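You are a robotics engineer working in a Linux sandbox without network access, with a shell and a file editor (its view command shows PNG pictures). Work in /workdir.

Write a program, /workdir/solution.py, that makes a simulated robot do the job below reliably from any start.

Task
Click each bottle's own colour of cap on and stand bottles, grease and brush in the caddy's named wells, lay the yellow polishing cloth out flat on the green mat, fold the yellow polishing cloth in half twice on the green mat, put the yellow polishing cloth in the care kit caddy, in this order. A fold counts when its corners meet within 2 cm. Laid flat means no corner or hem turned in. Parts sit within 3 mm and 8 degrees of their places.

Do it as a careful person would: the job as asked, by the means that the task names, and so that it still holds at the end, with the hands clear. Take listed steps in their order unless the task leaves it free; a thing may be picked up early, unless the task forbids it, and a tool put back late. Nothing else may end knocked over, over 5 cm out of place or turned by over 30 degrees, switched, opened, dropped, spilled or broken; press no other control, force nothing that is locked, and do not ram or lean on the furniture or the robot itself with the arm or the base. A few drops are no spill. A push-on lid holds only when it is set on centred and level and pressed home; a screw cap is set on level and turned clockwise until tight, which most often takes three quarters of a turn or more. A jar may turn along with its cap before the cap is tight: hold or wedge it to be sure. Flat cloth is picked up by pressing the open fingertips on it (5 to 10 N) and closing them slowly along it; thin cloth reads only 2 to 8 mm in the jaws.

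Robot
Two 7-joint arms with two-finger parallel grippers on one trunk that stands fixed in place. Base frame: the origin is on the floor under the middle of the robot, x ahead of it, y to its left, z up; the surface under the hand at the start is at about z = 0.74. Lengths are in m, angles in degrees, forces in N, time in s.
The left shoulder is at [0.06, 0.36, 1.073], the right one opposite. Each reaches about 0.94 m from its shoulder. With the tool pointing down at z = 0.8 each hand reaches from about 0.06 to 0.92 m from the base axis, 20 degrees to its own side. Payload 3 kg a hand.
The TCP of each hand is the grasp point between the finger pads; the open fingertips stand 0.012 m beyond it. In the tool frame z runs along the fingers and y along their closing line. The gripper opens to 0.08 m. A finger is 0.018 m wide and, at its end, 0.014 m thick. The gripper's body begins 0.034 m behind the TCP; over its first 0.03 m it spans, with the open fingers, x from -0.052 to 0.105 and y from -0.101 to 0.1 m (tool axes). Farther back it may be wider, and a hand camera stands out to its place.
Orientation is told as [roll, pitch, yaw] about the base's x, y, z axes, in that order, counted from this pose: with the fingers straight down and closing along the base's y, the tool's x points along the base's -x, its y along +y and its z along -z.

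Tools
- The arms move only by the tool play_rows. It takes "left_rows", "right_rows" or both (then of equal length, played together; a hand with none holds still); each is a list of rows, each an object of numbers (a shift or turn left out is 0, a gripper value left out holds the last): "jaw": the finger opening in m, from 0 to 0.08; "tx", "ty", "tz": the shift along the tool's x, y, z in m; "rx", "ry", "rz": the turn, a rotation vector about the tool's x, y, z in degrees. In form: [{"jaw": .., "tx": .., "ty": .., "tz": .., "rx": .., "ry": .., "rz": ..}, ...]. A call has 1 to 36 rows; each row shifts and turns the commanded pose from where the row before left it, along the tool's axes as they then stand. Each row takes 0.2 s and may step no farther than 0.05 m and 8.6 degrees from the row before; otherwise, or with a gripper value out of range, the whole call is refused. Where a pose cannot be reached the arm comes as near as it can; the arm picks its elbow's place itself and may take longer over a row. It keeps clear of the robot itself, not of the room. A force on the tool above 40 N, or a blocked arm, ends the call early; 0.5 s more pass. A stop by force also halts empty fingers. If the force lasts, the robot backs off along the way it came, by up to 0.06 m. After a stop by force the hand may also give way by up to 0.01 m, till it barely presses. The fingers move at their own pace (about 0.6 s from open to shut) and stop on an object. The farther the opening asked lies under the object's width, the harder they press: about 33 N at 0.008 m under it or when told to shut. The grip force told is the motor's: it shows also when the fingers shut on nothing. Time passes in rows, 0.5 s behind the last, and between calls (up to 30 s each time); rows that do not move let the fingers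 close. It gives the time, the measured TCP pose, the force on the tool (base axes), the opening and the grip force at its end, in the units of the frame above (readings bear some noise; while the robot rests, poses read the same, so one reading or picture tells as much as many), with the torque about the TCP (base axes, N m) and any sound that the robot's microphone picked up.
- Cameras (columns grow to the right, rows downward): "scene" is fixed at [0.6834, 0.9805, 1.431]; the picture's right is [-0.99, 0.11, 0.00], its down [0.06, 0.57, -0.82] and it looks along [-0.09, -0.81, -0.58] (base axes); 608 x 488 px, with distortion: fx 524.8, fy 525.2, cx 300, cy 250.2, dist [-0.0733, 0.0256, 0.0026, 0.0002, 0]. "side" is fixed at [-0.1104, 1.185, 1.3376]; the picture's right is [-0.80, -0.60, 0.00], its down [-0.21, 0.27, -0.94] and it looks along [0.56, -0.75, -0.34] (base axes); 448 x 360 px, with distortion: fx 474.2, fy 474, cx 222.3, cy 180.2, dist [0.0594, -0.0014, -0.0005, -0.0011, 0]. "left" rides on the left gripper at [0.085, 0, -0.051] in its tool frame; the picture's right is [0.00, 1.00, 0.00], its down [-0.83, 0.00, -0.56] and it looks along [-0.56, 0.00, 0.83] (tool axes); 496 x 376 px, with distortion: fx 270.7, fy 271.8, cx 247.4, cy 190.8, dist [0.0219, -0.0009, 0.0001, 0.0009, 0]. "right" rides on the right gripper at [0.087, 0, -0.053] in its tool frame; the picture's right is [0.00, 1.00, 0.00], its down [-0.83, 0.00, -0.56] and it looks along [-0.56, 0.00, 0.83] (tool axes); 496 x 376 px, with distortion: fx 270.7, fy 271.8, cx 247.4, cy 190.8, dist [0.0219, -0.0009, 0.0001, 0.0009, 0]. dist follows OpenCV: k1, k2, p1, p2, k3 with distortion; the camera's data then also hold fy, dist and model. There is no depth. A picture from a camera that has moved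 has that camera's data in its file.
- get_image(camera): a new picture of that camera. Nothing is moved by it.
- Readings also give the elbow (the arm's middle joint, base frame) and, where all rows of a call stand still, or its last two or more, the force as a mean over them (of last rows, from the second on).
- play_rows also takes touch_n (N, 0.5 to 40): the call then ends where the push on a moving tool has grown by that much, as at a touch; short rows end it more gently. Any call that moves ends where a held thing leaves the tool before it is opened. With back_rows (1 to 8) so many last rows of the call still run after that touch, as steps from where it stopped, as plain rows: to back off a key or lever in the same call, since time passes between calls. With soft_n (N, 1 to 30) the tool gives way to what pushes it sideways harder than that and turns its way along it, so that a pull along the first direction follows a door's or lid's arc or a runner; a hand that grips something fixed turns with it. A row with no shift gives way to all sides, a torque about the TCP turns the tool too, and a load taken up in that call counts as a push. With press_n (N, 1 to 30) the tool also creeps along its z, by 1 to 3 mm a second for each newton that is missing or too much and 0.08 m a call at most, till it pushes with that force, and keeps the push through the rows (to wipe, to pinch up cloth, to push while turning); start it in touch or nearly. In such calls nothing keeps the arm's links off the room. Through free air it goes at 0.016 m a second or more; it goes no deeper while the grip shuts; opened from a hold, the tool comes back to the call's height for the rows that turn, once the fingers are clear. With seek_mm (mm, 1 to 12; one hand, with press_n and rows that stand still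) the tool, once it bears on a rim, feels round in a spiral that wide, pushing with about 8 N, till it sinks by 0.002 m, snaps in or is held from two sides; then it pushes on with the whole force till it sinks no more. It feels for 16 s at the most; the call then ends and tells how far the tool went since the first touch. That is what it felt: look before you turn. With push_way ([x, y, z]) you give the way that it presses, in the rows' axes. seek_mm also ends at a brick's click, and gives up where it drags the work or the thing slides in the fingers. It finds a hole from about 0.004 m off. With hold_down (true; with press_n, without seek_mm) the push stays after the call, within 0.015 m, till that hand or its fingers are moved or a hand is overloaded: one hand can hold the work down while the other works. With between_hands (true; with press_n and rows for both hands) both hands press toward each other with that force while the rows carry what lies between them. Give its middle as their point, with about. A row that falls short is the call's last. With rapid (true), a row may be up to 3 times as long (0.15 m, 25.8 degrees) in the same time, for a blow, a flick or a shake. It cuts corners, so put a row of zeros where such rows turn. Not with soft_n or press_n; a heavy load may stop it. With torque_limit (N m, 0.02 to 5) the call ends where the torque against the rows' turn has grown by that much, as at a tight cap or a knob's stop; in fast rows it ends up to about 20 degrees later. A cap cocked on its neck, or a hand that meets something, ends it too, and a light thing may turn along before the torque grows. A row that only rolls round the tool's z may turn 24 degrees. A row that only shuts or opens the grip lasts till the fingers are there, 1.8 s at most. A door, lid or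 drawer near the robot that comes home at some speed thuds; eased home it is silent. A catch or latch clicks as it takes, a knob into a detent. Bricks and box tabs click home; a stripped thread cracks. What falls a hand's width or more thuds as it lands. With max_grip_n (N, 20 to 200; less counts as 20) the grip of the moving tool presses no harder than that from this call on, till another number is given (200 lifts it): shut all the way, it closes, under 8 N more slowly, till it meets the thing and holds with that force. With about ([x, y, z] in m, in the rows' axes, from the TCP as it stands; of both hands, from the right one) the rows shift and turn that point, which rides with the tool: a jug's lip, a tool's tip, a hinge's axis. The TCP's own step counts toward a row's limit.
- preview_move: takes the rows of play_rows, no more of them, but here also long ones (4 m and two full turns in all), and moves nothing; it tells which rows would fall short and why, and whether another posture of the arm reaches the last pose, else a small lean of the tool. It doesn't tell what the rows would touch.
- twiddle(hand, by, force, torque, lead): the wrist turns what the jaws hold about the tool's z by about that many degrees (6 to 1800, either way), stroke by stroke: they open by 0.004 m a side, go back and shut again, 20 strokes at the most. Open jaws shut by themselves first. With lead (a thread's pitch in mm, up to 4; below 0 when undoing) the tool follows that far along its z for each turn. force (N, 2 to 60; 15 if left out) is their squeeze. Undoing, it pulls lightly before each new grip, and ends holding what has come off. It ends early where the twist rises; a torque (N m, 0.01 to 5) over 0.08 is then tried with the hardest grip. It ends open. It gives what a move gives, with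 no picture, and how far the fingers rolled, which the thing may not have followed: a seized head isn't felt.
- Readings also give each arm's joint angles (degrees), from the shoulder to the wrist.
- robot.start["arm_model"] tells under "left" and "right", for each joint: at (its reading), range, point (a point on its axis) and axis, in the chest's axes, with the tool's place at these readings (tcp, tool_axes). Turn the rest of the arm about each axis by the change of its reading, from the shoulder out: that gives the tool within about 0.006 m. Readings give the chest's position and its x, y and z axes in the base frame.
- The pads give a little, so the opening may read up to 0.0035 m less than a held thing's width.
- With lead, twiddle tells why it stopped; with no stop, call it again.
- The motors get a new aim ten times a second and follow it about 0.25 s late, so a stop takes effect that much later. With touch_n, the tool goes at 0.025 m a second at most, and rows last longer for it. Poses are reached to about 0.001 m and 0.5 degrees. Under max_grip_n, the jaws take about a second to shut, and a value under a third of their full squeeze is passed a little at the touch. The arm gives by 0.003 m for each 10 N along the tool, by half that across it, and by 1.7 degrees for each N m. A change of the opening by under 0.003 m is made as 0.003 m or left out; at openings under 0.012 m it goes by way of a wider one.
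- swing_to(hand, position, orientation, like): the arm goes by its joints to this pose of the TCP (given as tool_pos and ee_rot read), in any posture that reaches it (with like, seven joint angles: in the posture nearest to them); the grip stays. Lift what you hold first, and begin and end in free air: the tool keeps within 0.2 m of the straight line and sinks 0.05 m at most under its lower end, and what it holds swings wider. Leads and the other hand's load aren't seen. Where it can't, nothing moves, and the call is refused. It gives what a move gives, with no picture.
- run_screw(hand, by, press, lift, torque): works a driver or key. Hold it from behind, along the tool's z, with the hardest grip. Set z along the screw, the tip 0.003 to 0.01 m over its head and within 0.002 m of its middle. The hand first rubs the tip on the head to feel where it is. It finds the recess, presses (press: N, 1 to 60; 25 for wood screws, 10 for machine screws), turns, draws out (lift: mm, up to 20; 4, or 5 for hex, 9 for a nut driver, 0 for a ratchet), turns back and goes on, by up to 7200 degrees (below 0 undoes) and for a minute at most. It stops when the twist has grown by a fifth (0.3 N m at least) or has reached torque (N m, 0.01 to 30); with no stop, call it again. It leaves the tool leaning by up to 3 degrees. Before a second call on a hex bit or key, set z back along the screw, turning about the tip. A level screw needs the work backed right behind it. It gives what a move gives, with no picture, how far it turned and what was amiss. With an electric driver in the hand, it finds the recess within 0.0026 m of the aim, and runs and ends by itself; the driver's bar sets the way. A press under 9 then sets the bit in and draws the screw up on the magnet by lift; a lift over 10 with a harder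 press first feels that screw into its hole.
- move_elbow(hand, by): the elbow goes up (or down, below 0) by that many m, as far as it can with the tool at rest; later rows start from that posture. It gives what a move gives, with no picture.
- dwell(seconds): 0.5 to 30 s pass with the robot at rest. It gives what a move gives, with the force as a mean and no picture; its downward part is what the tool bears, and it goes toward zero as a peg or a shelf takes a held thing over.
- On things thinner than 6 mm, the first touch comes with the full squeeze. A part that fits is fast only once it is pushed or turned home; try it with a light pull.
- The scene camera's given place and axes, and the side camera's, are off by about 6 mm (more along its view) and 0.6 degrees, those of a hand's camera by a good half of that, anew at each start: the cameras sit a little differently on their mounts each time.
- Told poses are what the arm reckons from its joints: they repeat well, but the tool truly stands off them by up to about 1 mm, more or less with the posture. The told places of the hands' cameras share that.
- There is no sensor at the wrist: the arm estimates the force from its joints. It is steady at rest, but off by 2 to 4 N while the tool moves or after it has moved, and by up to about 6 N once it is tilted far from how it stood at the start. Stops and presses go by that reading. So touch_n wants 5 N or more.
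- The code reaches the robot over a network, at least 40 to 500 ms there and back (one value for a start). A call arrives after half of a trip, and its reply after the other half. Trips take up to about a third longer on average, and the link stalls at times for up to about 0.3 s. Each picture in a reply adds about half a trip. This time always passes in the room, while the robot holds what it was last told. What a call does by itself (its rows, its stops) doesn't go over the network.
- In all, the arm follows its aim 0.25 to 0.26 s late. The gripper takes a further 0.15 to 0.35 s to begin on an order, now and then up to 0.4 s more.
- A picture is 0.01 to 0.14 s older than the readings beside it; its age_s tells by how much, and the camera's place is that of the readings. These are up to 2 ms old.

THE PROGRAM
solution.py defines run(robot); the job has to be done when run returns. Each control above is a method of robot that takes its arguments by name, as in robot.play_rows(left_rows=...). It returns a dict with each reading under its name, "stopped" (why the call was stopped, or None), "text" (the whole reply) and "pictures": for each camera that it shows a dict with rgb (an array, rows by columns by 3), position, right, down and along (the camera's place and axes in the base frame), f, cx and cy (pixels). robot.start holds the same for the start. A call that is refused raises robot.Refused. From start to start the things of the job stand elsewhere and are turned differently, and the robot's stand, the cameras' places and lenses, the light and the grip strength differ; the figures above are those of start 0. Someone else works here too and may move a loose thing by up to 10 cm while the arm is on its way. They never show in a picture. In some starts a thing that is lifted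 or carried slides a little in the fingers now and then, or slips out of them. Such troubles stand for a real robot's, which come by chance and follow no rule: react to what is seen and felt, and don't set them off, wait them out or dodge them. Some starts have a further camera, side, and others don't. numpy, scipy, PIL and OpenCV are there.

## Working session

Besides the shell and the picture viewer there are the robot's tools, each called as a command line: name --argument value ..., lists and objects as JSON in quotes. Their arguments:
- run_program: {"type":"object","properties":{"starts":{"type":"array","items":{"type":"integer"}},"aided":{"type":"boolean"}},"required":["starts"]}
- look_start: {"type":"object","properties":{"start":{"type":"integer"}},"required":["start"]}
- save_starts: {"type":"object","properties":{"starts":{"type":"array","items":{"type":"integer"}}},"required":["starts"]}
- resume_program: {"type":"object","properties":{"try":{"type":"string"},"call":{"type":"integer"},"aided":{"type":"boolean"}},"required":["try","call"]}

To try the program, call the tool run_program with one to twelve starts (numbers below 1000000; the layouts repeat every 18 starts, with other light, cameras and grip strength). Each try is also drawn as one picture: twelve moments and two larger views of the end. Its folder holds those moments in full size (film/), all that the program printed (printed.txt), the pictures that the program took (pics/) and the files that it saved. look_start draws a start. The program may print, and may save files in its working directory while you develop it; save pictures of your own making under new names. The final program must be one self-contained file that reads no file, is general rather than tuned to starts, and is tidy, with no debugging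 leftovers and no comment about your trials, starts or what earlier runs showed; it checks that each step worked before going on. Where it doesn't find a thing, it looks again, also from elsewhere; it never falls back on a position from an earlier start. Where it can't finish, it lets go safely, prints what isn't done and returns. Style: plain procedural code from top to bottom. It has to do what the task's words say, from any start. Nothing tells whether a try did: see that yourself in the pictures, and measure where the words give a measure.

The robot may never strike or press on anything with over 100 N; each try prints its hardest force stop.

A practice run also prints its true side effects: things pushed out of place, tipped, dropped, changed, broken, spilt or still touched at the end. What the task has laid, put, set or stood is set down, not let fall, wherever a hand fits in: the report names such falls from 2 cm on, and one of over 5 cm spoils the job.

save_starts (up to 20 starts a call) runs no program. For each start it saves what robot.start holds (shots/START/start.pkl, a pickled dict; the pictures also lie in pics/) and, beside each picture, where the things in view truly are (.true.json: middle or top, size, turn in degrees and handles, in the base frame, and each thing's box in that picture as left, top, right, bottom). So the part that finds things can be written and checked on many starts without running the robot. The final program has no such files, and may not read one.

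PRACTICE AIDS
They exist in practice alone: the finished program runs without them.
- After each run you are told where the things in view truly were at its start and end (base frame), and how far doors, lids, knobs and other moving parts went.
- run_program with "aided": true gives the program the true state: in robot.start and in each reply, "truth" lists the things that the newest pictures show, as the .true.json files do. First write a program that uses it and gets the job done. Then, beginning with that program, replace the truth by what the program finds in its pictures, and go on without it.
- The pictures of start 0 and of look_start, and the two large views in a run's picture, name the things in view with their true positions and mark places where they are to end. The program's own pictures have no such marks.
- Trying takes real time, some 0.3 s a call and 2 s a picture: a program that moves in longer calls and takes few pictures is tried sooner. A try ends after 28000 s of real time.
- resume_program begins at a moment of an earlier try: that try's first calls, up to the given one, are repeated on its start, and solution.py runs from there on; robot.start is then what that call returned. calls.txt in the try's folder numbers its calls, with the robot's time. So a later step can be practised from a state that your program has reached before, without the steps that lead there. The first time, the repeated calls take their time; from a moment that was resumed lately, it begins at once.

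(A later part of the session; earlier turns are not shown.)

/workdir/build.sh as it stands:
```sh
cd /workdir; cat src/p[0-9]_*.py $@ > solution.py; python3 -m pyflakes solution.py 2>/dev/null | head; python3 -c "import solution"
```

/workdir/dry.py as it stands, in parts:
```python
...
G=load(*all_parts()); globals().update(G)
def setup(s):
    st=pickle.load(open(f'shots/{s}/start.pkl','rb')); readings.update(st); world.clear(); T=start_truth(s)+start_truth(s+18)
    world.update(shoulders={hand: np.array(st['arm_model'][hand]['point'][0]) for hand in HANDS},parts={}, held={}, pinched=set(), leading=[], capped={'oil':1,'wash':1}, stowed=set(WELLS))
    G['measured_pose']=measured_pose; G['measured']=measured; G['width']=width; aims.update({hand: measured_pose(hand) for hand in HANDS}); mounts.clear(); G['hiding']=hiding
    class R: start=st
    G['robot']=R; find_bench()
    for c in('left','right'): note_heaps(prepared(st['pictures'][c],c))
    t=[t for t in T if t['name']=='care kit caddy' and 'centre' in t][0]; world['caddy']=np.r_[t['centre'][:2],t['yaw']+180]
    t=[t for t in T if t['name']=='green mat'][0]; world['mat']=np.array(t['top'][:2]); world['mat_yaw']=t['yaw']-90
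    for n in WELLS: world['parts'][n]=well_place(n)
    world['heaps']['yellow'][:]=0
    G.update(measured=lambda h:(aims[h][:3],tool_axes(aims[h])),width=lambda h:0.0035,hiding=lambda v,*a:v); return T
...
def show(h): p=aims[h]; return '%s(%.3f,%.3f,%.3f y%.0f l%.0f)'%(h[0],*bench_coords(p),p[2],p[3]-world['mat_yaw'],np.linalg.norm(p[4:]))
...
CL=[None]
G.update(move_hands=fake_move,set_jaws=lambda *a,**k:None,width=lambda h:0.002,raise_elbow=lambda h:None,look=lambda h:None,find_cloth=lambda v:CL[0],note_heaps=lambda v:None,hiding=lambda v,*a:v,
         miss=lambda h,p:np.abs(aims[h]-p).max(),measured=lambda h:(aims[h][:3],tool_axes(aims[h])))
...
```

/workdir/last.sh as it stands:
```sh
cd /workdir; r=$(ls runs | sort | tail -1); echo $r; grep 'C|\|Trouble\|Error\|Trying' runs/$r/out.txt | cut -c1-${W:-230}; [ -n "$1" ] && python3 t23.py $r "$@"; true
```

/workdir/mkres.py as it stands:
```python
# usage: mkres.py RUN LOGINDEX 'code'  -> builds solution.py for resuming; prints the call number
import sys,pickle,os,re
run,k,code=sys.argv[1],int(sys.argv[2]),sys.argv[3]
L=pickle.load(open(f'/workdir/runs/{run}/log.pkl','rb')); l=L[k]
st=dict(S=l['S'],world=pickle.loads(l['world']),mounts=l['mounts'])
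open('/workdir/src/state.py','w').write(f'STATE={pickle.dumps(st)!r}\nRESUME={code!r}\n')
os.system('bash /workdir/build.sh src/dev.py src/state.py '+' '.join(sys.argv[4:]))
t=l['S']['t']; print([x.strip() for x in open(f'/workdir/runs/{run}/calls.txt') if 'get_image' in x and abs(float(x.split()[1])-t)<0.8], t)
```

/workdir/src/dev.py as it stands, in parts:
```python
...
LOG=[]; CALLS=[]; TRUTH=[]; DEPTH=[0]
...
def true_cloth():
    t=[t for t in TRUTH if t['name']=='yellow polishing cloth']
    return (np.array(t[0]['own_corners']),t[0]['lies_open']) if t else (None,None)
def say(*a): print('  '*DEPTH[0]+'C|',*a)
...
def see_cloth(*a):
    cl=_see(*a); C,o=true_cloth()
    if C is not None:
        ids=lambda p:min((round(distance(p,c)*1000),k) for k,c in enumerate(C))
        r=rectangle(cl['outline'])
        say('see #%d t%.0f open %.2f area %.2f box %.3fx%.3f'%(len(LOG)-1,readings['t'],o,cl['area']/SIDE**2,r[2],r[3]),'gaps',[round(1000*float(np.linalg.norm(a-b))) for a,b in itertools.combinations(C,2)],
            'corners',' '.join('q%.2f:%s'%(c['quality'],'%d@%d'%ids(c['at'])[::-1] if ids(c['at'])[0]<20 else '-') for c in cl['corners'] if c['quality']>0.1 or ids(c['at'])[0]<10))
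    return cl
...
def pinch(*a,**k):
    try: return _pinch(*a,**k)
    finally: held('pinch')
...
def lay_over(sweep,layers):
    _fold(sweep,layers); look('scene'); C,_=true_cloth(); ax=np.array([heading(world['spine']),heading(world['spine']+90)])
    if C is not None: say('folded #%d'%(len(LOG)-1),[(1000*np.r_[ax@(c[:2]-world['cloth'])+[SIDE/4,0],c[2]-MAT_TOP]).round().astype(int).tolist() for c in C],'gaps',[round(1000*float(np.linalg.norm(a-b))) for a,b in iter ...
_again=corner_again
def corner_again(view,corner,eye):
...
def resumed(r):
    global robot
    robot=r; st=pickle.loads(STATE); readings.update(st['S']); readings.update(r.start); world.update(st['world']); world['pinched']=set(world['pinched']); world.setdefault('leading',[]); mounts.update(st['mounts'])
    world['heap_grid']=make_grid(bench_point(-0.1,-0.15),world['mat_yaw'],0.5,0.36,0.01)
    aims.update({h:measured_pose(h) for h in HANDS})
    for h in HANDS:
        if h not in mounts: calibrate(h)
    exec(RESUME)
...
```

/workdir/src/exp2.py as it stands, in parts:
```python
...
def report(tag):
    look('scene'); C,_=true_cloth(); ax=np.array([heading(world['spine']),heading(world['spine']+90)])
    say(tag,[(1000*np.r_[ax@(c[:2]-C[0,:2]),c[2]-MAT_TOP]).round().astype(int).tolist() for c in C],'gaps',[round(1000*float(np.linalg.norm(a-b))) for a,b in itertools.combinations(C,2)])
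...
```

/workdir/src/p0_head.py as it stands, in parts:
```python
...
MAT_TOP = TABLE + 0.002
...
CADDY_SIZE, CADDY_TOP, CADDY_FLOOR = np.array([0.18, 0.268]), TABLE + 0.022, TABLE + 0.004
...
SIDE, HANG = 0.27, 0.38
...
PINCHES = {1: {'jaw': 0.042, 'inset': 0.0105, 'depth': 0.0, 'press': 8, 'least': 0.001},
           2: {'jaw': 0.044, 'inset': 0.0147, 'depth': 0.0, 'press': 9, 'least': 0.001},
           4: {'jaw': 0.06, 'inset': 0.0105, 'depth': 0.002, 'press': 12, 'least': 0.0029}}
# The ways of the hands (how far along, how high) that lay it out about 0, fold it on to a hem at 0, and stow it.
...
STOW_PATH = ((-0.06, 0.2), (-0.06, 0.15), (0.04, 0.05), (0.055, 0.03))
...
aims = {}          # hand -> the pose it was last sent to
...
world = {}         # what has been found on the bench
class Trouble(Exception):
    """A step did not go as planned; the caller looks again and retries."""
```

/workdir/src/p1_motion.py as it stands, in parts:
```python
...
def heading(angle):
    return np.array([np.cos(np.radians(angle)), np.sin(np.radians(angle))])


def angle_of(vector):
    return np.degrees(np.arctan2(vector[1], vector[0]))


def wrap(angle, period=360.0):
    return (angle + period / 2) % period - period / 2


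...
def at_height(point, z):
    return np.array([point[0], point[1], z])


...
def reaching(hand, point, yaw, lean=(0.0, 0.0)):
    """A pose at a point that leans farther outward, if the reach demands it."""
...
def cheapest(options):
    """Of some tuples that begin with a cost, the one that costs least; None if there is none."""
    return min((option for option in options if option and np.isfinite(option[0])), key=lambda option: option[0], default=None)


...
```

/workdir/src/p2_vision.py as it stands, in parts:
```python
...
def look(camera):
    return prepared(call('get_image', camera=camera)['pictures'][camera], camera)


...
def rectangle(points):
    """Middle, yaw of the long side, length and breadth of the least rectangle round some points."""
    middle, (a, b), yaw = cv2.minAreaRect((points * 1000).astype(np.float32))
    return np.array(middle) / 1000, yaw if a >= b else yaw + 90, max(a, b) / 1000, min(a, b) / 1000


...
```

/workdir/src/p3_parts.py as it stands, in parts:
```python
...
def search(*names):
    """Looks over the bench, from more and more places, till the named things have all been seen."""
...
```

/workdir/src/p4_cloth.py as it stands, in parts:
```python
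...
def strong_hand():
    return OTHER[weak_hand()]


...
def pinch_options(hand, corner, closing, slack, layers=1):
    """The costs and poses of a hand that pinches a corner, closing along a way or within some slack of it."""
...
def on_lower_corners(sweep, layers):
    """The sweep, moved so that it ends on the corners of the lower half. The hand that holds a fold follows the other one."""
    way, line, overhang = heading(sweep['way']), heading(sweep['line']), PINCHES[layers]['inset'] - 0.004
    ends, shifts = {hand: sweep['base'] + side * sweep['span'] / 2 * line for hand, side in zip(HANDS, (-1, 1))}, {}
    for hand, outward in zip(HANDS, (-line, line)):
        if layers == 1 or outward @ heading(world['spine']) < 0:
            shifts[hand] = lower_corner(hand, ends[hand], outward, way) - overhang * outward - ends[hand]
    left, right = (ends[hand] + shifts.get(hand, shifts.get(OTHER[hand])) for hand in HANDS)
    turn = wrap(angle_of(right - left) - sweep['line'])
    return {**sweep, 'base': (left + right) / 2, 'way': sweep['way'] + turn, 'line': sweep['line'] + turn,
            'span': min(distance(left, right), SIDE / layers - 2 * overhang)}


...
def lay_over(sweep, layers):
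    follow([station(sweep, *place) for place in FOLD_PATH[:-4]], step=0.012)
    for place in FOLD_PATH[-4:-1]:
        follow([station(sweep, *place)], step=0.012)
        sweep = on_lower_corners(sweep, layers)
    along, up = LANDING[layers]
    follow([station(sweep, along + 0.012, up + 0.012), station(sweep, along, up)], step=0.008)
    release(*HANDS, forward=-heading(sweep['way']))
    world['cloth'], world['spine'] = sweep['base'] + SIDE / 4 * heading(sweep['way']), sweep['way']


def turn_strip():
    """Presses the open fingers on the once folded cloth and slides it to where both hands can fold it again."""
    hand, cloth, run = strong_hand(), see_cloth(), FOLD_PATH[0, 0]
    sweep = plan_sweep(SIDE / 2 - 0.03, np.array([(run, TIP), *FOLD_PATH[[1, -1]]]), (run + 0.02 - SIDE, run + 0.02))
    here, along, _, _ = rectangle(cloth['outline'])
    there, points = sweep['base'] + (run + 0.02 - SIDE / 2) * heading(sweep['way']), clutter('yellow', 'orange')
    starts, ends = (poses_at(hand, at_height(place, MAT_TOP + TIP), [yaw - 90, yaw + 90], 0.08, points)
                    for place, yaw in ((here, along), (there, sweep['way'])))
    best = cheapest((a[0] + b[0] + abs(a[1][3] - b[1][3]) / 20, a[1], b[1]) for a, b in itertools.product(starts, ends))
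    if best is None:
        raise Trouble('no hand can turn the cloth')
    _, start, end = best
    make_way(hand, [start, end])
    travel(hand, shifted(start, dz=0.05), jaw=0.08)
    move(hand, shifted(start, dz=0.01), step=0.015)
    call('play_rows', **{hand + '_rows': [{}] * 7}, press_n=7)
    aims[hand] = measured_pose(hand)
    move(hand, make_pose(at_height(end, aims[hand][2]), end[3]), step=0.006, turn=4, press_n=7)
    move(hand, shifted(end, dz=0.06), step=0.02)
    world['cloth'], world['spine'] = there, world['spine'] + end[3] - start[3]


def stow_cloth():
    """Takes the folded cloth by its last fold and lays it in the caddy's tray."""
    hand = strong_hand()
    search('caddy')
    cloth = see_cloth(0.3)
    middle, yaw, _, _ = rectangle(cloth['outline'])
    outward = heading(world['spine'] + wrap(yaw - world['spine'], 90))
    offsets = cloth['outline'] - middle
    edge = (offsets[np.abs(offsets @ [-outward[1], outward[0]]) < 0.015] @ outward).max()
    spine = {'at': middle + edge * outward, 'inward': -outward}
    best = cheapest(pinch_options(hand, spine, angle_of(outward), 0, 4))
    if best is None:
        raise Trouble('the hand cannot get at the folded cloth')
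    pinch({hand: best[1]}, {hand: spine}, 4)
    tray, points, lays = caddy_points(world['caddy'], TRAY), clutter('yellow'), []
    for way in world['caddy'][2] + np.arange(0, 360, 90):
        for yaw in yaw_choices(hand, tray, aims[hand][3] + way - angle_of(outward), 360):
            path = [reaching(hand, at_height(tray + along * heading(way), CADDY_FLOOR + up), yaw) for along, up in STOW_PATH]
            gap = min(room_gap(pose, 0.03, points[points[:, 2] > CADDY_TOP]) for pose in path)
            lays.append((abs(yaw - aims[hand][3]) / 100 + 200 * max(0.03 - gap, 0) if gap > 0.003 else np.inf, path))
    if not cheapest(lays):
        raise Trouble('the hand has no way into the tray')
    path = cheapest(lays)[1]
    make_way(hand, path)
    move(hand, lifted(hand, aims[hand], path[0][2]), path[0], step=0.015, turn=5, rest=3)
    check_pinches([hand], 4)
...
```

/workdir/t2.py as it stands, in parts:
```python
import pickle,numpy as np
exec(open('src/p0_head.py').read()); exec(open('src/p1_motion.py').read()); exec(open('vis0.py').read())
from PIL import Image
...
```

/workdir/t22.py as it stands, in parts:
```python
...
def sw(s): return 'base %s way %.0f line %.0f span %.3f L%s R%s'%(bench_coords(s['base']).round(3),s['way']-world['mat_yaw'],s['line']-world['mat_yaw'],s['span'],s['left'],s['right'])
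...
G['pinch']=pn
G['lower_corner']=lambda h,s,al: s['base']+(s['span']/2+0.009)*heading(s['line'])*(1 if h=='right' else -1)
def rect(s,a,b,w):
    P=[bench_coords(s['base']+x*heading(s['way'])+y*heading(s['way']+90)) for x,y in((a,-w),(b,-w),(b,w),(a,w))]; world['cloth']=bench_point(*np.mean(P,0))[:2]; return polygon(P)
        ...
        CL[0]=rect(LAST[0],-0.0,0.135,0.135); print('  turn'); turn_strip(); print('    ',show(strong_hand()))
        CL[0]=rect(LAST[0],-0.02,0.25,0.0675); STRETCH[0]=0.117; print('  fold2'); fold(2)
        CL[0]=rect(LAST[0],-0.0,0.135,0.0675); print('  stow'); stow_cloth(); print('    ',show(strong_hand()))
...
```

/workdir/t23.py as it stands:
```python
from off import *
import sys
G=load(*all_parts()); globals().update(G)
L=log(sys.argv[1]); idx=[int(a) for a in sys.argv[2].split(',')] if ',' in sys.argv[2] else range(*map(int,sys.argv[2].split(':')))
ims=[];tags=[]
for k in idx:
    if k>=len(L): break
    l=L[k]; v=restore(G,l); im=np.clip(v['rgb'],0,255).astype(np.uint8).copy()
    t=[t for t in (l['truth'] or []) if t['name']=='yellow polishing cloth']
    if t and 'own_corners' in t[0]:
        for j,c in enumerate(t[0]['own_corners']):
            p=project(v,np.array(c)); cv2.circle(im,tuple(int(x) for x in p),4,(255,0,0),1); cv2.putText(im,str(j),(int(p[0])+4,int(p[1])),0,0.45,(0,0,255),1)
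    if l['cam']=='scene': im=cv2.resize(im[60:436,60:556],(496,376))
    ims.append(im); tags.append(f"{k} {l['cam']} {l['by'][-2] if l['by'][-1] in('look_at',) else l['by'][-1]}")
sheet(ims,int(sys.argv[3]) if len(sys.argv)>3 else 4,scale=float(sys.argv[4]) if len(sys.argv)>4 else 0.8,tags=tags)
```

```bash
cd /workdir; cat src/p3_parts.py
```

```text
# ---------------------------------------------------------------- looking about

def viewpoint(hand, target, span, yaws=range(-90, 91, 30), tilts=(-20, -10, 0, 10, 20, 30)):
    """The cost and the pose of a hand whose camera looks at a point from a span away; None if there is none."""
    options = []
    for turn, tilt in itertools.product(yaws, tilts):
        axes = tool_axes(tilted(target, bearing(hand, target) + turn, tilt))
        pose = tilted(target - axes @ (span * SIGHT_LINE + CAMERA_AT), bearing(hand, target) + turn, tilt)
        if can_reach(hand, pose) and distance(pose, shoulder(hand)) > 0.25 and room_gap(pose) > 0.03 and unhindered(hand, pose):
            options.append(((tilt - tilts[0]) / 20 + abs(turn) / 60 + 2 * distance(pose, shoulder(hand)), pose))
    return cheapest(options)


def look_at(target, span, hands=HANDS, **choices):
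    """Takes a picture of a point with the hand that does it most easily."""
    options = [(option, hand) for hand in hands for option in [viewpoint(hand, target, span, **choices)] if option]
    if not options:
        raise Trouble('no camera can be brought over that place')
    (_, pose), hand = min(options, key=lambda option: option[0][0])
    travel(hand, pose, CARRY_Z if hand in world['held'] else TRAVEL_Z, jaw=None if hand in world['held'] else 0.08)
    return look(hand)


def note_heaps(view):
    """Keeps a height map of the crumpled fabric on the bench."""
    free, *colours = from_above(view, world['heap_grid'], TABLE + 0.02, 'free', *world['heaps'])
    seen = (free > 0.5) & (np.linalg.norm(world['heap_grid'] - view['at'][:2], axis=2) < 1.2 * (view['at'][2] - TABLE))
    for heights, colour in zip(world['heaps'].values(), colours):
        mask = cv2.morphologyEx((colour > 0.5).astype(np.uint8), cv2.MORPH_CLOSE, disc(2))
        mask = cv2.morphologyEx(mask, cv2.MORPH_OPEN, disc(1))
        heights[seen] = np.minimum(0.012 * cv2.distanceTransform(mask, cv2.DIST_L2, 3), 0.065)[seen]


def note_things(view, wanted=None):
    """Takes in where a view shows the caddy and the loose parts. Gives the names of those seen."""
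    seen = set()
    if view['camera'] in world['held']:
        view = hiding(view, skin(*held_part(view['camera'])), 8)
    found = find_caddy(view, view_middle(view), min(view['at'][2] - TABLE, 0.33))
    if found:
        world['caddy'] = found[0]
        world['parts'].update({name: well_place(name) for name in world['stowed']})
        seen.add('caddy')
    for name in PARTS:
        gone = name in world['stowed'] or name in [held[0] for held in world['held'].values()]
        if not gone and not world['capped'].get(name.removesuffix(' cap') if name.endswith(' cap') else None):
            fit = find_part(view, name)
            if fit and (fit[0] > 0.7 or name == wanted or name not in world['parts']):
                world['parts'][name] = fit[1:]
                seen.add(name)
        if name in world['parts'] and (name in seen or name in world['stowed']):
            view = hiding(view, skin(name, *world['parts'][name]))
    return seen


def search(*names):
    """Looks over the bench, from more and more places, till the named things have all been seen."""
    missing = set(names)
    hands = [hand for hand in HANDS if hand in world['held']] or HANDS
    for count, (u, v, span) in enumerate(LOOKOUTS):
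        try:
            view = look_at(bench_point(u, v), span, hands)
        except Trouble as trouble:
            print(f'Could not look at the bench from one place: {trouble}.')
            continue
        note_heaps(view)
        missing -= note_things(view)
        if not missing and (count or len(names) == 1):
            return
    raise Trouble('could not find the ' + ' or the '.join(sorted(missing)))


def calibrate(hand):
    """Learns how a hand's camera sits on its mount by looking at the caddy's labels from several sides."""
    sightings = []
    for turn, span in ((0, 0.27), (-70, 0.2), (-150, 0.24), (70, 0.2)):
        target = at_height(caddy_points(world['caddy'], (0.0, -0.035)), CADDY_TOP)
        turns = [(turn + slack) * (1 if hand == 'left' else -1) for slack in (0, 20, -20)]
        if viewpoint(hand, target, span, turns, (0, 10)):
            view = look_at(target, span, [hand], yaws=turns, tilts=(0, 10))
            found = find_caddy(view, target)
            if found:
                world['caddy'] = found[0]
                sightings.append((view, found[1]))
    mount, error = fit_mount(sightings, world['caddy']) if len(sightings) > 2 else (None, np.inf)
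    if error > 0.7:
        raise Trouble('the views of the caddy do not agree')
    mounts[hand] = mount


def clutter(*but):
    """Points on everything that stands on the bench, but for the named parts and heaps."""
    local = make_grid(np.zeros(2), 0, *CADDY_SIZE / 2, 0.009).reshape(-1, 2)
    local = local[np.abs(local - TRAY).max(axis=1) > 0.083]
    points = [np.column_stack([caddy_points(world['caddy'], local), np.full(len(local), CADDY_TOP)])]
    points += [skin(name, *place) for name, place in world['parts'].items() if name not in but]
    points += [np.dstack([world['heap_grid'], TABLE + heights])[heights > 0]
               for colour, heights in world['heaps'].items() if colour not in but]
    return np.concatenate(points)


# ---------------------------------------------------------------- handling the parts

def well_place(name):
    return at_height(caddy_points(world['caddy'], WELLS[name]), CADDY_FLOOR), world['caddy'][2] + 90


def seat_place(bottle):
    return world['parts'][bottle][0] + [0, 0, PARTS[bottle]['seat']], 0.0


def grip_height(name):
    """How far above its foot a part is gripped: a capped bottle by its cap, an open one under its shoulder."""
    if 'seat' in PARTS[name] and not world['capped'].get(name):
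        return part_height(name) - 0.028
    return 0.0345 if name in ('brush', 'grease') else part_height(name) - 0.003


def grip_width(name):
    return 2 * (CAP_RADIUS if world['capped'].get(name) else PARTS[name]['sections'][0][1][0][1])


def pose_for(hand, name, place, slack, tilts=(0,), but=()):
    """The cost and the pose of a hand that holds a part at a place, with some slack in its jaws; or None."""
    foot, yaw = place
    yaws = (yaw, yaw + 180) if name == 'brush' else world['mat_yaw'] + np.arange(0, 360, 10)
    heights = [world['held'][hand][1]] if hand in world['held'] else grip_height(name) + np.array([0.0, 0.0045])
    points, own = clutter(name, *but), skin(name, foot, yaw)
    return cheapest((cost + rank, pose) for rank, height in enumerate(heights)
                    for cost, pose in poses_at(hand, foot + [0, 0, height], yaws, grip_width(name) + slack, points, tilts, own))


def held_part(hand):
    """The name, foot and yaw of the part in a hand."""
    name, height = world['held'][hand][:2]
    return name, measured(hand)[0] - [0, 0, height], aims[hand][3]


def hover(hand, pose):
    travel(hand, make_pose(at_height(pose, CARRY_Z if hand in world['held'] else TRAVEL_Z - 0.02), pose[3], pose[4:]),
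           CARRY_Z if hand in world['held'] else TRAVEL_Z, jaw=None if hand in world['held'] else 0.06)


def aim_at(hand, wanted, plan):
    """Hovers over a planned pose and looks again, till the plan stands. Gives the pose and the last view."""
    for _ in range(4):
        option = plan()
        if option is None:
            raise Trouble(f'the {hand} hand has no way to the {wanted}')
        hover(hand, option[1])
        view = look(hand)
        note_heaps(hiding(view, skin(*held_part(hand)), 8) if hand in world['held'] else view)
        check_hold(hand)
        if wanted not in note_things(view, wanted):
            search(wanted)
            continue
        option = plan()
        if option and distance(option[1], aims[hand]) < 0.02 and abs(option[1][3] - aims[hand][3]) < 25:
            return option[1], view
    raise Trouble(f'the {wanted} is not where it was seen')


def check_hold(hand):
    if hand in world['held'] and abs(width(hand) - world['held'][hand][2]) > 0.004:
        raise Trouble(f"the {world['held'][hand][0]} has slipped")


def come_over(hand, pose, clear):
    move(hand, make_pose(at_height(pose, aims[hand][2]), pose[3], pose[4:]), shifted(pose, dz=clear), step=0.025)


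def lower(hand, pose, clear, beyond, force=5):
    """Goes down to some way above a pose, then on past it till something is touched. Gives how far above it that was."""
    come_over(hand, pose, clear)
    move(hand, shifted(pose, dz=-beyond), step=0.004, touch_n=force)
    return measured(hand)[0][2] - pose[2]


def pick(hand, name, tilts=(0,)):
    pose, _ = aim_at(hand, name, lambda: pose_for(hand, name, world['parts'][name], 0.016, tilts))
    foot = world['parts'][name][0]
    set_jaws([hand], grip_width(name) + 0.016)
    if lower(hand, pose, part_height(name) - grip_height(name) + TIP + 0.006, 0.0, 7) > 0.003:
        raise Trouble(f'the fingers met something over the {name}')
    set_jaws([hand], 0.0, max_grip_n=40)
    if abs(width(hand) - grip_width(name)) > 0.004:
        raise Trouble(f'the {name} is not in the fingers')
    world['held'][hand] = name, measured(hand)[0][2] - foot[2], width(hand), pose[4:] @ heading(pose[3])
    del world['parts'][name]
    move(hand, shifted(pose, dz=0.03), step=0.015)
    check_hold(hand)


def let_go(hand):
    """Opens the fingers a little and draws the hand straight up."""
    name, foot, yaw = held_part(hand)
    set_jaws([hand], min(width(hand) + 0.012, 0.08))
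    del world['held'][hand]
    world['parts'][name] = foot, yaw
    move(hand, shifted(aims[hand], dz=0.03), lifted(hand, shifted(aims[hand], dz=0.03), TRAVEL_Z), step=0.025)


def free_spot(hand, name, tilt, for_hands):
    """A pose in which to set a part down with room round it, where the given hands can take it again."""
    spots = make_grid(bench_point(-0.18, -0.09), world['mat_yaw'], 0.2, 0.18, 0.02).reshape(-1, 2)
    points = clutter(name)
    room = np.array([np.linalg.norm(points[:, :2] - spot, axis=1).min() for spot in spots])
    far = np.array([max(distance(spot, shoulder(other)) for other in for_hands) for spot in spots])
    for spot in spots[np.argsort(3 * np.maximum(far - 0.76, 0) + 0.05 * far - np.minimum(room, 0.09))]:
        level = all(floor_at(spot + 0.025 * heading(angle)) == floor_at(spot) != CADDY_FLOOR for angle in range(0, 360, 45))
        option = level and pose_for(hand, name, (at_height(spot, floor_at(spot)), bearing(hand, spot)), 0.016, (tilt,))
        if option:
            return option[1]
    raise Trouble(f'there is no room for the {name}')


def set_down(hand, for_hands):
    name, _, _, tilt = world['held'][hand]
    pose = free_spot(hand, name, tilt, for_hands)
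    hover(hand, pose)
    check_hold(hand)
    lower(hand, pose, 0.02, 0.008)
    let_go(hand)


def hand_for(name, place, but=()):
    """The hand that can take a part to a place. Moves it, or a bottle in its way, if neither can as things stand."""
    for _ in range(4):
        takes = {hand: pose_for(hand, name, world['parts'][name], 0.016) for hand in HANDS}
        puts = {hand: pose_for(hand, name, place(), 0.012, but=but) for hand in HANDS}
        costs = {hand: takes[hand][0] + puts[hand][0] for hand in HANDS if takes[hand] and puts[hand]}
        if costs:
            return min(costs, key=costs.get)
        foot = world['parts'][name][0]
        near = [bottle for bottle in BOTTLES if bottle != name and bottle not in world['stowed']
                and distance(world['parts'][bottle][0], foot) < 0.1]
        if but and any(takes.values()):
            shift(but[0], [hand for hand in HANDS if takes[hand]][:1])
        elif near and not any(takes.values()):
            shift(min(near, key=lambda bottle: distance(world['parts'][bottle][0], foot)), ['left'])
        else:
            shift(name, [hand for hand in HANDS if puts[hand]][:1] or HANDS)
    raise Trouble(f'no hand can take the {name} to its place')


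def shift(name, for_hands):
    """Moves a part to a free spot within easy reach of the given hands."""
    tilts = (0, 10, -10, 20, -20, -30)
    takes = {hand: pose_for(hand, name, world['parts'][name], 0.016, tilts) for hand in HANDS}
    costs = {hand: takes[hand][0] + 2 * (hand not in for_hands) for hand in HANDS if takes[hand]}
    if not costs:
        raise Trouble(f'no hand can get at the {name}')
    hand = min(costs, key=costs.get)
    pick(hand, name, tilts)
    set_down(hand, for_hands)


def click_cap(bottle):
    cap = bottle + ' cap'
    hand = hand_for(cap, lambda: seat_place(bottle), [bottle])
    pick(hand, cap)
    pose, _ = aim_at(hand, bottle, lambda: pose_for(hand, cap, seat_place(bottle), 0.012, but=[bottle]))
    above = lower(hand, pose, 0.025, 0.004)
    if above > 0.006:
        raise Trouble(f'the {cap} stopped on the nozzle')
    if 'snap' not in readings['text']:
        move(hand, shifted(pose, dz=-0.01), step=0.002, touch_n=18)
    if 'snap' not in readings['text']:
        raise Trouble(f'the {cap} did not click')
    let_go(hand)
    world['capped'][bottle] = True
    del world['parts'][cap]


def into_well(hand, name):
    """Lowers the held part into its well, feeling for it if the part meets the rim. Tells whether it is in."""
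    depth = CADDY_TOP - CADDY_FLOOR
    pose, _ = aim_at(hand, 'caddy', lambda: pose_for(hand, name, well_place(name), 0.012))
    come_over(hand, pose, depth + (0.05 if name in ('brush', 'grease') else 0.02))
    note_things(look(hand))
    check_hold(hand)
    foot, yaw = well_place(name)
    pose = make_pose(at_height(foot, pose[2]), pose[3] + (name == 'brush') * wrap(yaw - pose[3], 180))
    come_over(hand, pose, depth + 0.008)
    if move(hand, shifted(pose, dz=depth - 0.005), step=0.0015, touch_n=5):
        call('play_rows', **{hand + '_rows': [{}] * 3}, press_n=7, seek_mm=4)
        aims[hand] = measured_pose(hand)
    move(hand, make_pose(at_height(aims[hand], pose[2] - 0.004), pose[3]), step=0.004, touch_n=6)
    return measured(hand)[0][2] < pose[2] + 0.006


def stand_in_well(name):
    hand = hand_for(name, lambda: well_place(name))
    pick(hand, name)
    if not any(into_well(hand, name) for _ in range(3)):
        raise Trouble(f'the {name} does not go into its well')
    let_go(hand)
    world['stowed'].add(name)
    view = look(hand)
    note_things(view)
    score, foot, _ = fit_part(view, name, *well_place(name))
    if score < 0.45 or distance(foot, well_place(name)[0]) > 0.004:
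        world['stowed'].remove(name)
        raise Trouble(f'the {name} does not stand in its well')


def recover():
    """After a mishap: sets down what is held, and brings the empty hands up."""
    aims.update({hand: measured_pose(hand) for hand in HANDS})
    put_cloth_down()
    for hand in HANDS:
        if hand in world['held']:
            set_jaws([hand], 0.0)
        if hand in world['held'] and width(hand) > 0.008:
            world['held'][hand] = (*world['held'][hand][:2], width(hand), world['held'][hand][3])
            set_down(hand, [hand])
        world['held'].pop(hand, None)
        if aims[hand][2] < TRAVEL_Z - 0.03:
            set_jaws([hand], min(width(hand) + 0.015, 0.08))
            move(hand, lifted(hand, aims[hand], TRAVEL_Z), step=0.02)
```

```bash
cd /workdir; python3 - <<'E'
s=open('dry.py').read()
s=s.replace("look=lambda h:None,","look=lambda h:{'at':aims[h][:3]},corner_again=lambda v,c,e:c['at'],")
open('dry.py','w').write(s)
s=open('t22.py').read()
s=s.replace("G['lower_corner']=lambda h,s,al: s['base']+(s['span']/2+0.009)*heading(s['line'])*(1 if h=='right' else -1)","""G['lower_corner']=lambda h,near,out,way: near+0.008*out-0.065*way*(not DONE[0])
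DONE=[0]; _olc=G['on_lower_corners']
def olc(s,l): r=_olc(s,l); DONE[0]=1; LAST[0]=r; return r
G['on_lower_corners']=olc
_lo=G['lay_over']
def lo(s,l): DONE[0]=0; _lo(s,l); print('     fold',sw(LAST[0]),show('left'),show('right'))
G['lay_over']=lo""")
s=s.replace("rect(LAST[0],-0.02,0.25,0.0675)","rect(LAST[0],0.2-0.27,0.2,0.0675)")
open('t22.py','w').write(s)
E
time python3 t22.py ABCDE 2>&1 | cut -c1-200
```

```text
== A right
     pinch ['r(-0.413,-0.209,0.794 y28 l0)']
  laid l(-0.183,0.467,1.100 y-15 l0) r(-0.240,-0.115,0.822 y161 l0) ['right']
     pinch ['l(-0.050,0.096,0.796 y-86 l0)']
     plan base [-0.074  0.06 ] way -80 line -170 span 0.310 L[0. 0.] R[360.   0.] gap 0.048 lean [5, 0] 1.4s
  two l(0.084,-0.011,0.900 y-170 l3) r(-0.209,-0.065,0.756 y190 l0) ['right']
     pinch ['l(0.045,0.065,0.796 y-46 l0)']
     plan base [-0.074  0.06 ] way -80 line -170 span 0.310 L[180.   0.] R[360.   0.] gap 0.048 lean [5, 0] 1.4s
  two ['right']
     pinch ['l(0.026,0.211,0.795 y10 l6)', 'r(-0.220,0.168,0.794 y10 l0)']
     plan base [-0.074  0.018] way -270 line -180 span 0.255 L[180.   6.] R[180.   6.] gap 0.032 lean [29, 9] 1.2s
  relay True
  fold1 True
     pinch ['l(0.051,0.150,0.796 y-0 l0)', 'r(-0.199,0.150,0.797 y-0 l12)']
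     fold base [-0.074 -0.095] way -270 line -180 span 0.257 L[180.   0.] R[180.  12.] l(0.047,-0.088,0.900 y0 l14) r(-0.213,-0.097,0.900 y0 l12)
  turn
     plan base [-0.146  0.084] way -90 line -180 span 0.105 L[ 0. 24.] R[180.  18.] gap 0.038 lean [24, 18] 1.8s
     l(-0.146,0.019,0.814 y-0 l0)
  fold2
  TROUBLE the hands cannot get at a side of the cloth
  time 10.5
== B right
     pinch ['r(-0.413,-0.209,0.794 y28 l0)']
  laid l(-0.183,0.522,1.100 y15 l0) r(-0.240,-0.115,0.832 y165 l0) ['right']
     pinch ['l(-0.064,0.107,0.796 y-82 l0)']
     plan base [-0.056  0.024] way -80 line -170 span 0.310 L[0. 0.] R[360.   6.] gap 0.038 lean [0, 6] 1.3s
  two l(0.104,-0.049,0.900 y-170 l0) r(-0.191,-0.101,0.756 y190 l6) ['right']
     pinch ['l(0.064,0.027,0.796 y-45 l0)']
     plan base [-0.056  0.024] way -80 line -170 span 0.310 L[180.   0.] R[360.   6.] gap 0.038 lean [0, 6] 1.4s
  two ['right']
     pinch ['l(0.044,0.175,0.794 y10 l0)', 'r(-0.202,0.132,0.797 y10 l12)']
     plan base [-0.074  0.018] way -270 line -180 span 0.255 L[180.   6.] R[180.  12.] gap 0.041 lean [7, 12] 1.3s
  relay True
  fold1 True
     ['make_way', 'park'] ['right'] arms 0.012 room 0.077 over 0.000 r(-0.713,-0.333,1.100 y-45 l0)
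     pinch ['l(0.051,-0.114,0.796 y0 l0)', 'r(-0.199,-0.114,0.797 y-0 l12)']
     fold base [-0.074  0.131] way -90 line -180 span 0.257 L[180.   0.] R[180.  12.] l(0.054,0.133,0.900 y0 l0) r(-0.213,0.133,0.900 y0 l12)
  turn
     ['make_way', 'park'] ['right'] arms 0.006 room 0.077 over 0.000 r(-0.713,-0.333,1.100 y-45 l0)
     plan base [-0.116 -0.054] way -260 line -170 span 0.105 L[ 0. 18.] R[180.  18.] gap 0.022 lean [18, 18] 1.7s
     l(-0.127,0.010,0.814 y-170 l0)
  fold2
     pinch ['l(-0.052,-0.109,0.797 y-170 l12)', 'r(-0.158,-0.128,0.798 y10 l18)']
     ['lay_over', 'follow'] ['left', 'right'] arms 0.011 room 0.030 over 0.000 l(-0.092,0.092,0.787 y-170 l12) r(-0.199,0.073,0.787 y10 l18)
     ['lay_over', 'follow'] ['left', 'right'] arms 0.008 room 0.007 over 0.000 l(-0.100,0.120,0.763 y-170 l12) r(-0.207,0.101,0.763 y10 l18)
     ['lay_over', 'release'] ['left', 'right'] arms 0.007 room 0.006 over 0.000 l(-0.102,0.128,0.763 y-170 l12) r(-0.208,0.109,0.763 y10 l18)
     ['lay_over', 'release'] ['left', 'right'] arms 0.010 room 0.010 over 0.000 l(-0.091,0.130,0.900 y-170 l12) r(-0.223,0.106,0.900 y10 l18)
     fold base [-0.155  0.121] way -80 line -170 span 0.108 L[1.42108547e-14 1.20000000e+01] R[180.  18.] l(-0.091,0.130,0.900 y-170 l12) r(-0.223,0.106,0.900 y10 l18)
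  stow
     pinch ['l(-0.134,0.001,0.796 y10 l0)']
     l(-0.473,0.052,0.900 y-90 l0)
  time 11.5
== C right
     pinch ['r(-0.413,-0.209,0.794 y28 l0)']
  laid l(-0.233,0.523,1.100 y15 l0) r(-0.240,-0.115,0.850 y173 l1) ['right']
     pinch ['l(-0.098,0.130,0.796 y-74 l0)']
     plan base [-0.104  0.012] way -80 line -170 span 0.310 L[0. 0.] R[360.   6.] gap 0.042 lean [0, 6] 1.2s
  two l(0.056,-0.061,0.900 y-170 l0) r(-0.239,-0.113,0.756 y190 l6) ['right']
     pinch ['l(0.016,0.015,0.796 y-45 l0)']
     plan base [-0.104  0.012] way -80 line -170 span 0.310 L[180.   0.] R[360.   6.] gap 0.042 lean [0, 6] 1.2s
  two ['right']
     pinch ['l(-0.004,0.163,0.794 y10 l0)', 'r(-0.250,0.120,0.795 y190 l12)']
     plan base [-0.074  0.018] way -270 line -180 span 0.255 L[180.   0.] R[360.  12.] gap 0.046 lean [15, 29] 1.2s
  relay True
  fold1 True
  TROUBLE the hands cannot get at a side of the cloth
  time 7.1
== D right
     pinch ['r(-0.413,-0.209,0.794 y28 l0)']
  laid l(-0.173,0.494,1.100 y0 l0) r(-0.240,-0.115,0.827 y163 l0) ['right']
     pinch ['l(-0.057,0.101,0.796 y-84 l0)']
     plan base [-0.062  0.03 ] way -80 line -170 span 0.310 L[0. 0.] R[360.   0.] gap 0.040 lean [3, 2] 1.3s
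  two l(0.098,-0.043,0.900 y-170 l1) r(-0.197,-0.095,0.756 y190 l2) ['right']
     pinch ['l(0.058,0.033,0.796 y-46 l0)']
     plan base [-0.062  0.03 ] way -80 line -170 span 0.310 L[180.   0.] R[360.   0.] gap 0.040 lean [3, 2] 1.3s
  two ['right']
     pinch ['l(0.038,0.181,0.794 y10 l0)', 'r(-0.208,0.138,0.797 y10 l6)']
     plan base [-0.074  0.018] way -270 line -180 span 0.255 L[180.   0.] R[180.  12.] gap 0.035 lean [17, 12] 1.2s
  relay True
  fold1 True
     pinch ['l(0.051,0.150,0.796 y-0 l0)', 'r(-0.200,0.150,0.798 y-0 l18)']
     fold base [-0.074 -0.095] way -270 line -180 span 0.257 L[180.   0.] R[180.  18.] l(0.053,-0.096,0.900 y0 l2) r(-0.218,-0.097,0.900 y0 l18)
  turn
     plan base [-0.116 -0.054] way -260 line -170 span 0.105 L[ 0. 18.] R[180.  18.] gap 0.027 lean [18, 18] 1.7s
     l(-0.127,0.010,0.814 y-170 l0)
  fold2
     pinch ['l(-0.052,-0.109,0.797 y-170 l12)', 'r(-0.158,-0.128,0.798 y10 l18)']
     ['lay_over', 'follow'] ['left', 'right'] arms 0.012 room 0.022 over 0.000 l(-0.084,0.123,0.763 y-170 l12) r(-0.191,0.104,0.763 y10 l18)
     ['lay_over', 'release'] ['left', 'right'] arms 0.011 room 0.022 over 0.000 l(-0.086,0.131,0.763 y-170 l12) r(-0.192,0.112,0.763 y10 l18)
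     fold base [-0.139  0.124] way -80 line -170 span 0.108 L[1.28304147e-06 1.20000000e+01] R[180.00000128  18.        ] l(-0.075,0.132,0.900 y-170 l12) r(-0.207,0.109,0.900 y10 l18)
  stow
     pinch ['l(-0.118,0.004,0.796 y10 l0)']
     l(-0.474,0.051,0.900 y-90 l0)
  time 10.9
== E left
     pinch ['r(-0.415,-0.209,0.795 y43 l6)']
  laid l(-0.330,0.542,1.100 y0 l0) r(-0.240,0.115,0.900 y104 l0) []
     pinch ['r(0.067,0.027,0.797 y59 l12)']
  laid l(-0.330,0.542,1.100 y0 l0) r(-0.240,0.115,0.900 y59 l0) []
     pinch ['l(-0.230,0.112,0.794 y-106 l0)']
  laid l(-0.240,0.115,0.782 y-93 l0) r(-0.410,-0.178,1.100 y0 l0) ['left']
     pinch ['r(0.043,0.062,0.798 y80 l18)']
     plan base [-0.092 -0.   ] way -160 line -70 span 0.310 L[0. 0.] R[180.   0.] gap 0.132 lean [0, 7] 1.3s
     ['hang_taut', 'follow'] ['left', 'right'] arms -0.000 room 0.062 over 0.000 l(-0.021,0.191,1.012 y-70 l0) r(0.076,-0.077,1.012 y110 l5)
  two l(-0.239,0.111,0.756 y-70 l0) r(-0.136,-0.170,0.900 y110 l0) ['left']
     pinch ['r(-0.069,-0.117,0.796 y55 l0)']
     plan base [-0.092 -0.   ] way -160 line -70 span 0.310 L[0. 0.] R[180.   0.] gap 0.132 lean [0, 7] 1.4s
  two ['left']
     pinch ['l(-0.011,0.163,0.795 y-70 l6)', 'r(0.074,-0.072,0.798 y110 l18)']
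     plan base [-0.056 -0.   ] way 10 line -80 span 0.255 L[0. 6.] R[180.   0.] gap 0.119 lean [27, 7] 1.0s
  relay True
  fold1 True
     pinch ['l(-0.207,0.100,0.796 y-80 l0)', 'r(-0.164,-0.146,0.796 y-80 l0)']
     ['lay_over', 'release'] ['left', 'right'] arms 0.104 room 0.017 over 0.007 l(0.035,0.147,0.760 y-80 l19) r(0.080,-0.107,0.760 y-80 l1)
     fold base [0.056 0.02 ] way -170 line -80 span 0.257 L[1.98066374e-07 0.00000000e+00] R[1.98066374e-07 0.00000000e+00] l(0.021,0.154,0.900 y-80 l19) r(0.079,-0.107,0.900 y-80 l1)
  turn
     plan base [-0.014  0.09 ] way -180 line -90 span 0.105 L[ 0. 18.] R[180.  12.] gap 0.037 lean [18, 12] 1.8s
     r(-0.079,0.090,0.814 y90 l0)
  fold2
     pinch ['l(-0.209,0.144,0.797 y-90 l12)', 'r(-0.209,0.036,0.797 y90 l12)']
     ['lay_over', 'release'] ['left', 'right'] arms 0.042 room 0.015 over 0.007 l(0.033,0.136,0.763 y-90 l22) r(0.033,0.028,0.763 y90 l12)
     fold base [0.036 0.082] way -180 line -90 span 0.108 L[2.84217094e-14 1.20000000e+01] R[180.  12.] l(0.022,0.152,0.900 y-90 l22) r(0.033,0.018,0.900 y90 l12)
  stow
     pinch ['r(-0.087,0.082,0.796 y90 l0)']
     r(-0.473,0.051,0.900 y90 l0)
  time 10.8
real	0m52.787s
user	0m52.364s
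sys	0m0.305s
```

```bash
cd /workdir; cp -r src src_bak3; python3 - <<'E'
s=open('src/p4_cloth.py').read()
s=s.replace("outward @ heading(world['spine']) < 0","outward @ heading(world['spines'][0]) < 0")
s=s.replace("""    world['cloth'], world['spine'] = sweep['base'] + SIDE / 4 * heading(sweep['way']), sweep['way']
""","""    world['cloth'], world['spines'] = sweep['base'] + SIDE / 4 * heading(sweep['way']), world['spines'][:layers - 1] + [sweep['way']]
""")
s=s.replace("""    world['cloth'], world['spine'] = there, world['spine'] + end[3] - start[3]
""","""    world['cloth'], world['spines'] = there, [world['spines'][0] + end[3] - start[3]]
""")
a=s.index("def stow_cloth"); b=s.index("    tray, points, lays =")
s=s[:a]+'''def stow_cloth(which=0, aside=0.0):
    """Takes the folded cloth by the hems of all its layers and lays it in the caddy's tray."""
    hand = strong_hand()
    search('caddy')
    cloth = see_cloth(0.3)
    middle, yaw, _, _ = rectangle(cloth['outline'])
    outward, across = (-heading(spine + wrap(yaw - spine, 90)) for spine in world['spines'][::1 - 2 * which])
    offsets = cloth['outline'] - middle
    edge = (offsets[np.abs(offsets @ across - aside) < 0.015] @ outward).max()
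    hems = {'at': middle + edge * outward + aside * across, 'inward': -outward}
    best = cheapest(pinch_options(hand, hems, angle_of(outward), 0, 4))
    if best is None:
        raise Trouble('the hand cannot get at the folded cloth')
    pinch({hand: best[1]}, {hand: hems}, 4)
'''+s[b:]
s=s.replace("""(along * heading(way), CADDY""","""(along * heading(way), CADDY""")
s=s.replace("""            path = [reaching(hand, at_height(tray + along * heading(way), CADDY_FLOOR + up), yaw) for along, up in STOW_PATH]""","""            side = aside * heading(angle_of(across) + way - angle_of(outward))
            path = [reaching(hand, at_height(tray + along * heading(way) + side, CADDY_FLOOR + up), yaw) for along, up in STOW_PATH]""")
open('src/p4_cloth.py','w').write(s)
s=open('src/p0_head.py').read()
s=s.replace("4: {'jaw': 0.06, 'inset': 0.0105, 'depth': 0.002, 'press': 12, 'least': 0.0029}","4: {'jaw': 0.056, 'inset': 0.0105, 'depth': 0.0, 'press': 10, 'least': 0.001}")
open('src/p0_head.py','w').write(s)
s=open('src/p5_run.py').read()
s=s.replace("leading=[],","leading=[], spines=[],")
open('src/p5_run.py','w').write(s)
s=open('src/dev.py').read()
s=s.replace("ax=np.array([heading(world['spine']),heading(world['spine']+90)])","ax=np.array([heading(world['spines'][-1]),heading(world['spines'][-1]+90)])")
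s=s.replace("world.setdefault('leading',[]);","world.setdefault('leading',[]); world.setdefault('spines',[]);")
s=s.replace("_again=corner_again","""def report(tag,cam='scene'):
    look(cam); C,_=true_cloth(); ax=np.array([heading(world['spines'][-1]),heading(world['spines'][-1]+90)])
    if C is not None: say(tag,'#%d'%(len(LOG)-1),[(1000*np.r_[ax@(c[:2]-C[0,:2]),c[2]-MAT_TOP]).round().astype(int).tolist() for c in C],'gaps',[round(1000*float(np.linalg.norm(a-b))) for a,b in itertools.combinations(C,2)])
_again=corner_again""")
open('src/dev.py','w').write(s)
s=open('dry.py').read()
s=s.replace("leading=[],","leading=[], spines=[],")
open('dry.py','w').write(s)
E
python3 mkres.py 043_start1 4 "world['spines']=[world['mat_yaw']+180,world['spine']]; report('before'); stow_cloth(0,0.0); report('stowed'); see_cloth(0.25)"
```

```text
['407 905.1 s get_image'] 904.9
```

resume_program --try "043_start1" --call 407 --aided true

```text
start 1: the program ran to its end; ended at 944 s after 20 calls; force stops 0; side effects: none; picture: runs/046_start1/film.png
truly, at the start (base frame, m): oil bottle middle [0.608, 0.11, 0.784], turned -133.0 degrees; wash bottle middle [0.654, 0.0, 0.789], turned 94.0 degrees; grease tub middle [0.544, 0.149, 0.759], turned -122.0 degrees; chain brush middle [0.477, 0.229, 0.758], turned -60.0 degrees; bottle cap middle [0.408, 0.288, 0.75], turned -146.0 degrees; bottle cap middle [0.438, 0.323, 0.75], turned 42.0 degrees; yellow polishing cloth middle [0.632, -0.114, 0.755], its own corners [[0.617, -0.138, 0.741], [0.556, -0.068, 0.741], [0.617, -0.172, 0.759], [0.7, -0.228, 0.741]], 28% lying open; green mat top [0.709, 0.38, 0.742], turned 135.0 degrees; care kit caddy top [0.377, 0.121, 0.744], turned -135.0 degrees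; care kit caddy middle [0.408, 0.09, 0.751], turned -135.0 degrees; orange t-shirt middle [0.799, 0.089, 0.762], its own corners (two of the hem, then the upper outer ends) [[0.818, 0.141, 0.743], [0.8, 0.082, 0.742], [0.732, 0.11, 0.741], [0.911, 0.039, 0.741]], the middle of its top edge [0.792, 0.032, 0.742], 22% lying open
truly, at the end (base frame, m): oil bottle middle [0.524, 0.071, 0.788], turned -133.0 degrees; wash bottle middle [0.493, 0.039, 0.793], turned 104.0 degrees; grease tub middle [0.46, 0.007, 0.763], turned -92.0 degrees; chain brush middle [0.429, -0.026, 0.762], turned -135.0 degrees; bottle cap middle [0.524, 0.071, 0.826], turned -167.0 degrees; bottle cap middle [0.493, 0.039, 0.836], turned 12.0 degrees; yellow polishing cloth middle [0.393, 0.107, 0.766], its own corners [[0.349, 0.102, 0.745], [0.316, 0.08, 0.749], [0.382, 0.197, 0.745], [0.4, 0.21, 0.745]], 23% lying open; green mat top [0.709, 0.38, 0.742], turned 135.0 degrees; care kit caddy top [0.377, 0.121, 0.744], turned -135.0 degrees; care kit caddy middle [0.408, 0.09, 0.751], turned -135.0 degrees; orange t-shirt middle [0.799, 0.089, 0.762], its own corners (two of the hem, then the upper outer ends) [[0.818, 0.141, 0.743], [0.8, 0.082, 0.742], [0.732, 0.11, 0.741], [0.911, 0.039, 0.741]], the middle of its top edge [0.792, 0.032, 0.742], 22% lying open
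```

```bash
cd /workdir; bash last.sh 0:9 4 0.7
```

```text
046_start1
C| before #0 [[0, 0, 3], [-4, -11, 2], [-11, -8, 16], [7, -3, 13]] gaps [12, 19, 12, 16, 17, 18]
C| stow_cloth
  C| see #2 t910 open 0.26 area 0.28 box 0.156x0.146 gaps [12, 19, 12, 16, 17, 18] corners q0.74:- q0.51:- q0.47:2@7 q0.63:-
  C| again left #3 moved [2. 0.] true []
  C| pinch #4 l w2.9 c3[41, 26, 4]
C| stowed #5 [[0, 0, 3], [-6, -39, 7], [-47, 89, 3], [-45, 111, 3]] gaps [40, 101, 119, 134, 155, 22]
C| see #6 t944 open 0.23 area 0.27 box 0.169x0.168 gaps [40, 101, 119, 134, 155, 22] corners q0.43:- q0.63:- q0.08:1@2 q0.37:-
```

View /workdir/v/a.png

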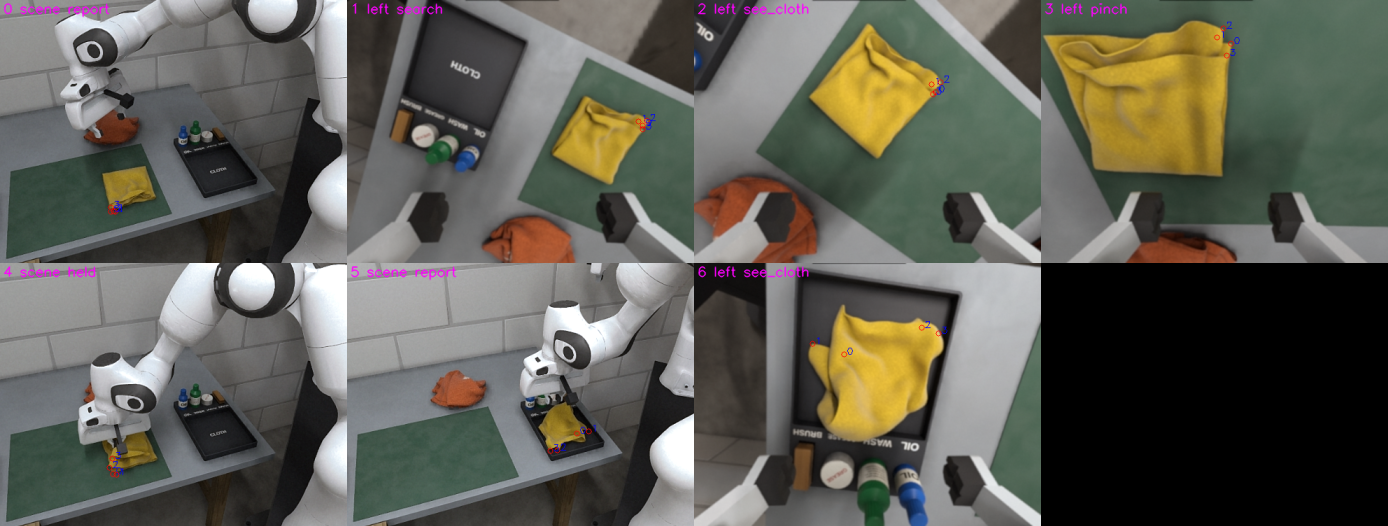

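```bash
cd /workdir; cat > src/exp2.py <<'E'

_closing=closing_rows
def symmetric(pose, inward, jaw):
    return [{'jaw': float(j)} for j in np.append(np.linspace(jaw, 0.013, 8), 0.0)[1:]] + [{}] * 4
def stow_test(which, aside, jaw, inset, press=10, sym=False, flip=False):
    global closing_rows
    world['spines']=[world['mat_yaw']+180,world['spine']]
    if flip: world['spines'][which]+=180
    PINCHES[4].update(jaw=jaw,inset=inset,press=press); closing_rows=symmetric if sym else _closing
    stow_cloth(which,aside); report('stowed'); see_cloth(0.25)
E
python3 mkres.py 043_start1 4 "stow_test(0,0.0,0.05,0.037)" src/exp2.py
```

```text
['407 905.1 s get_image'] 904.9
```

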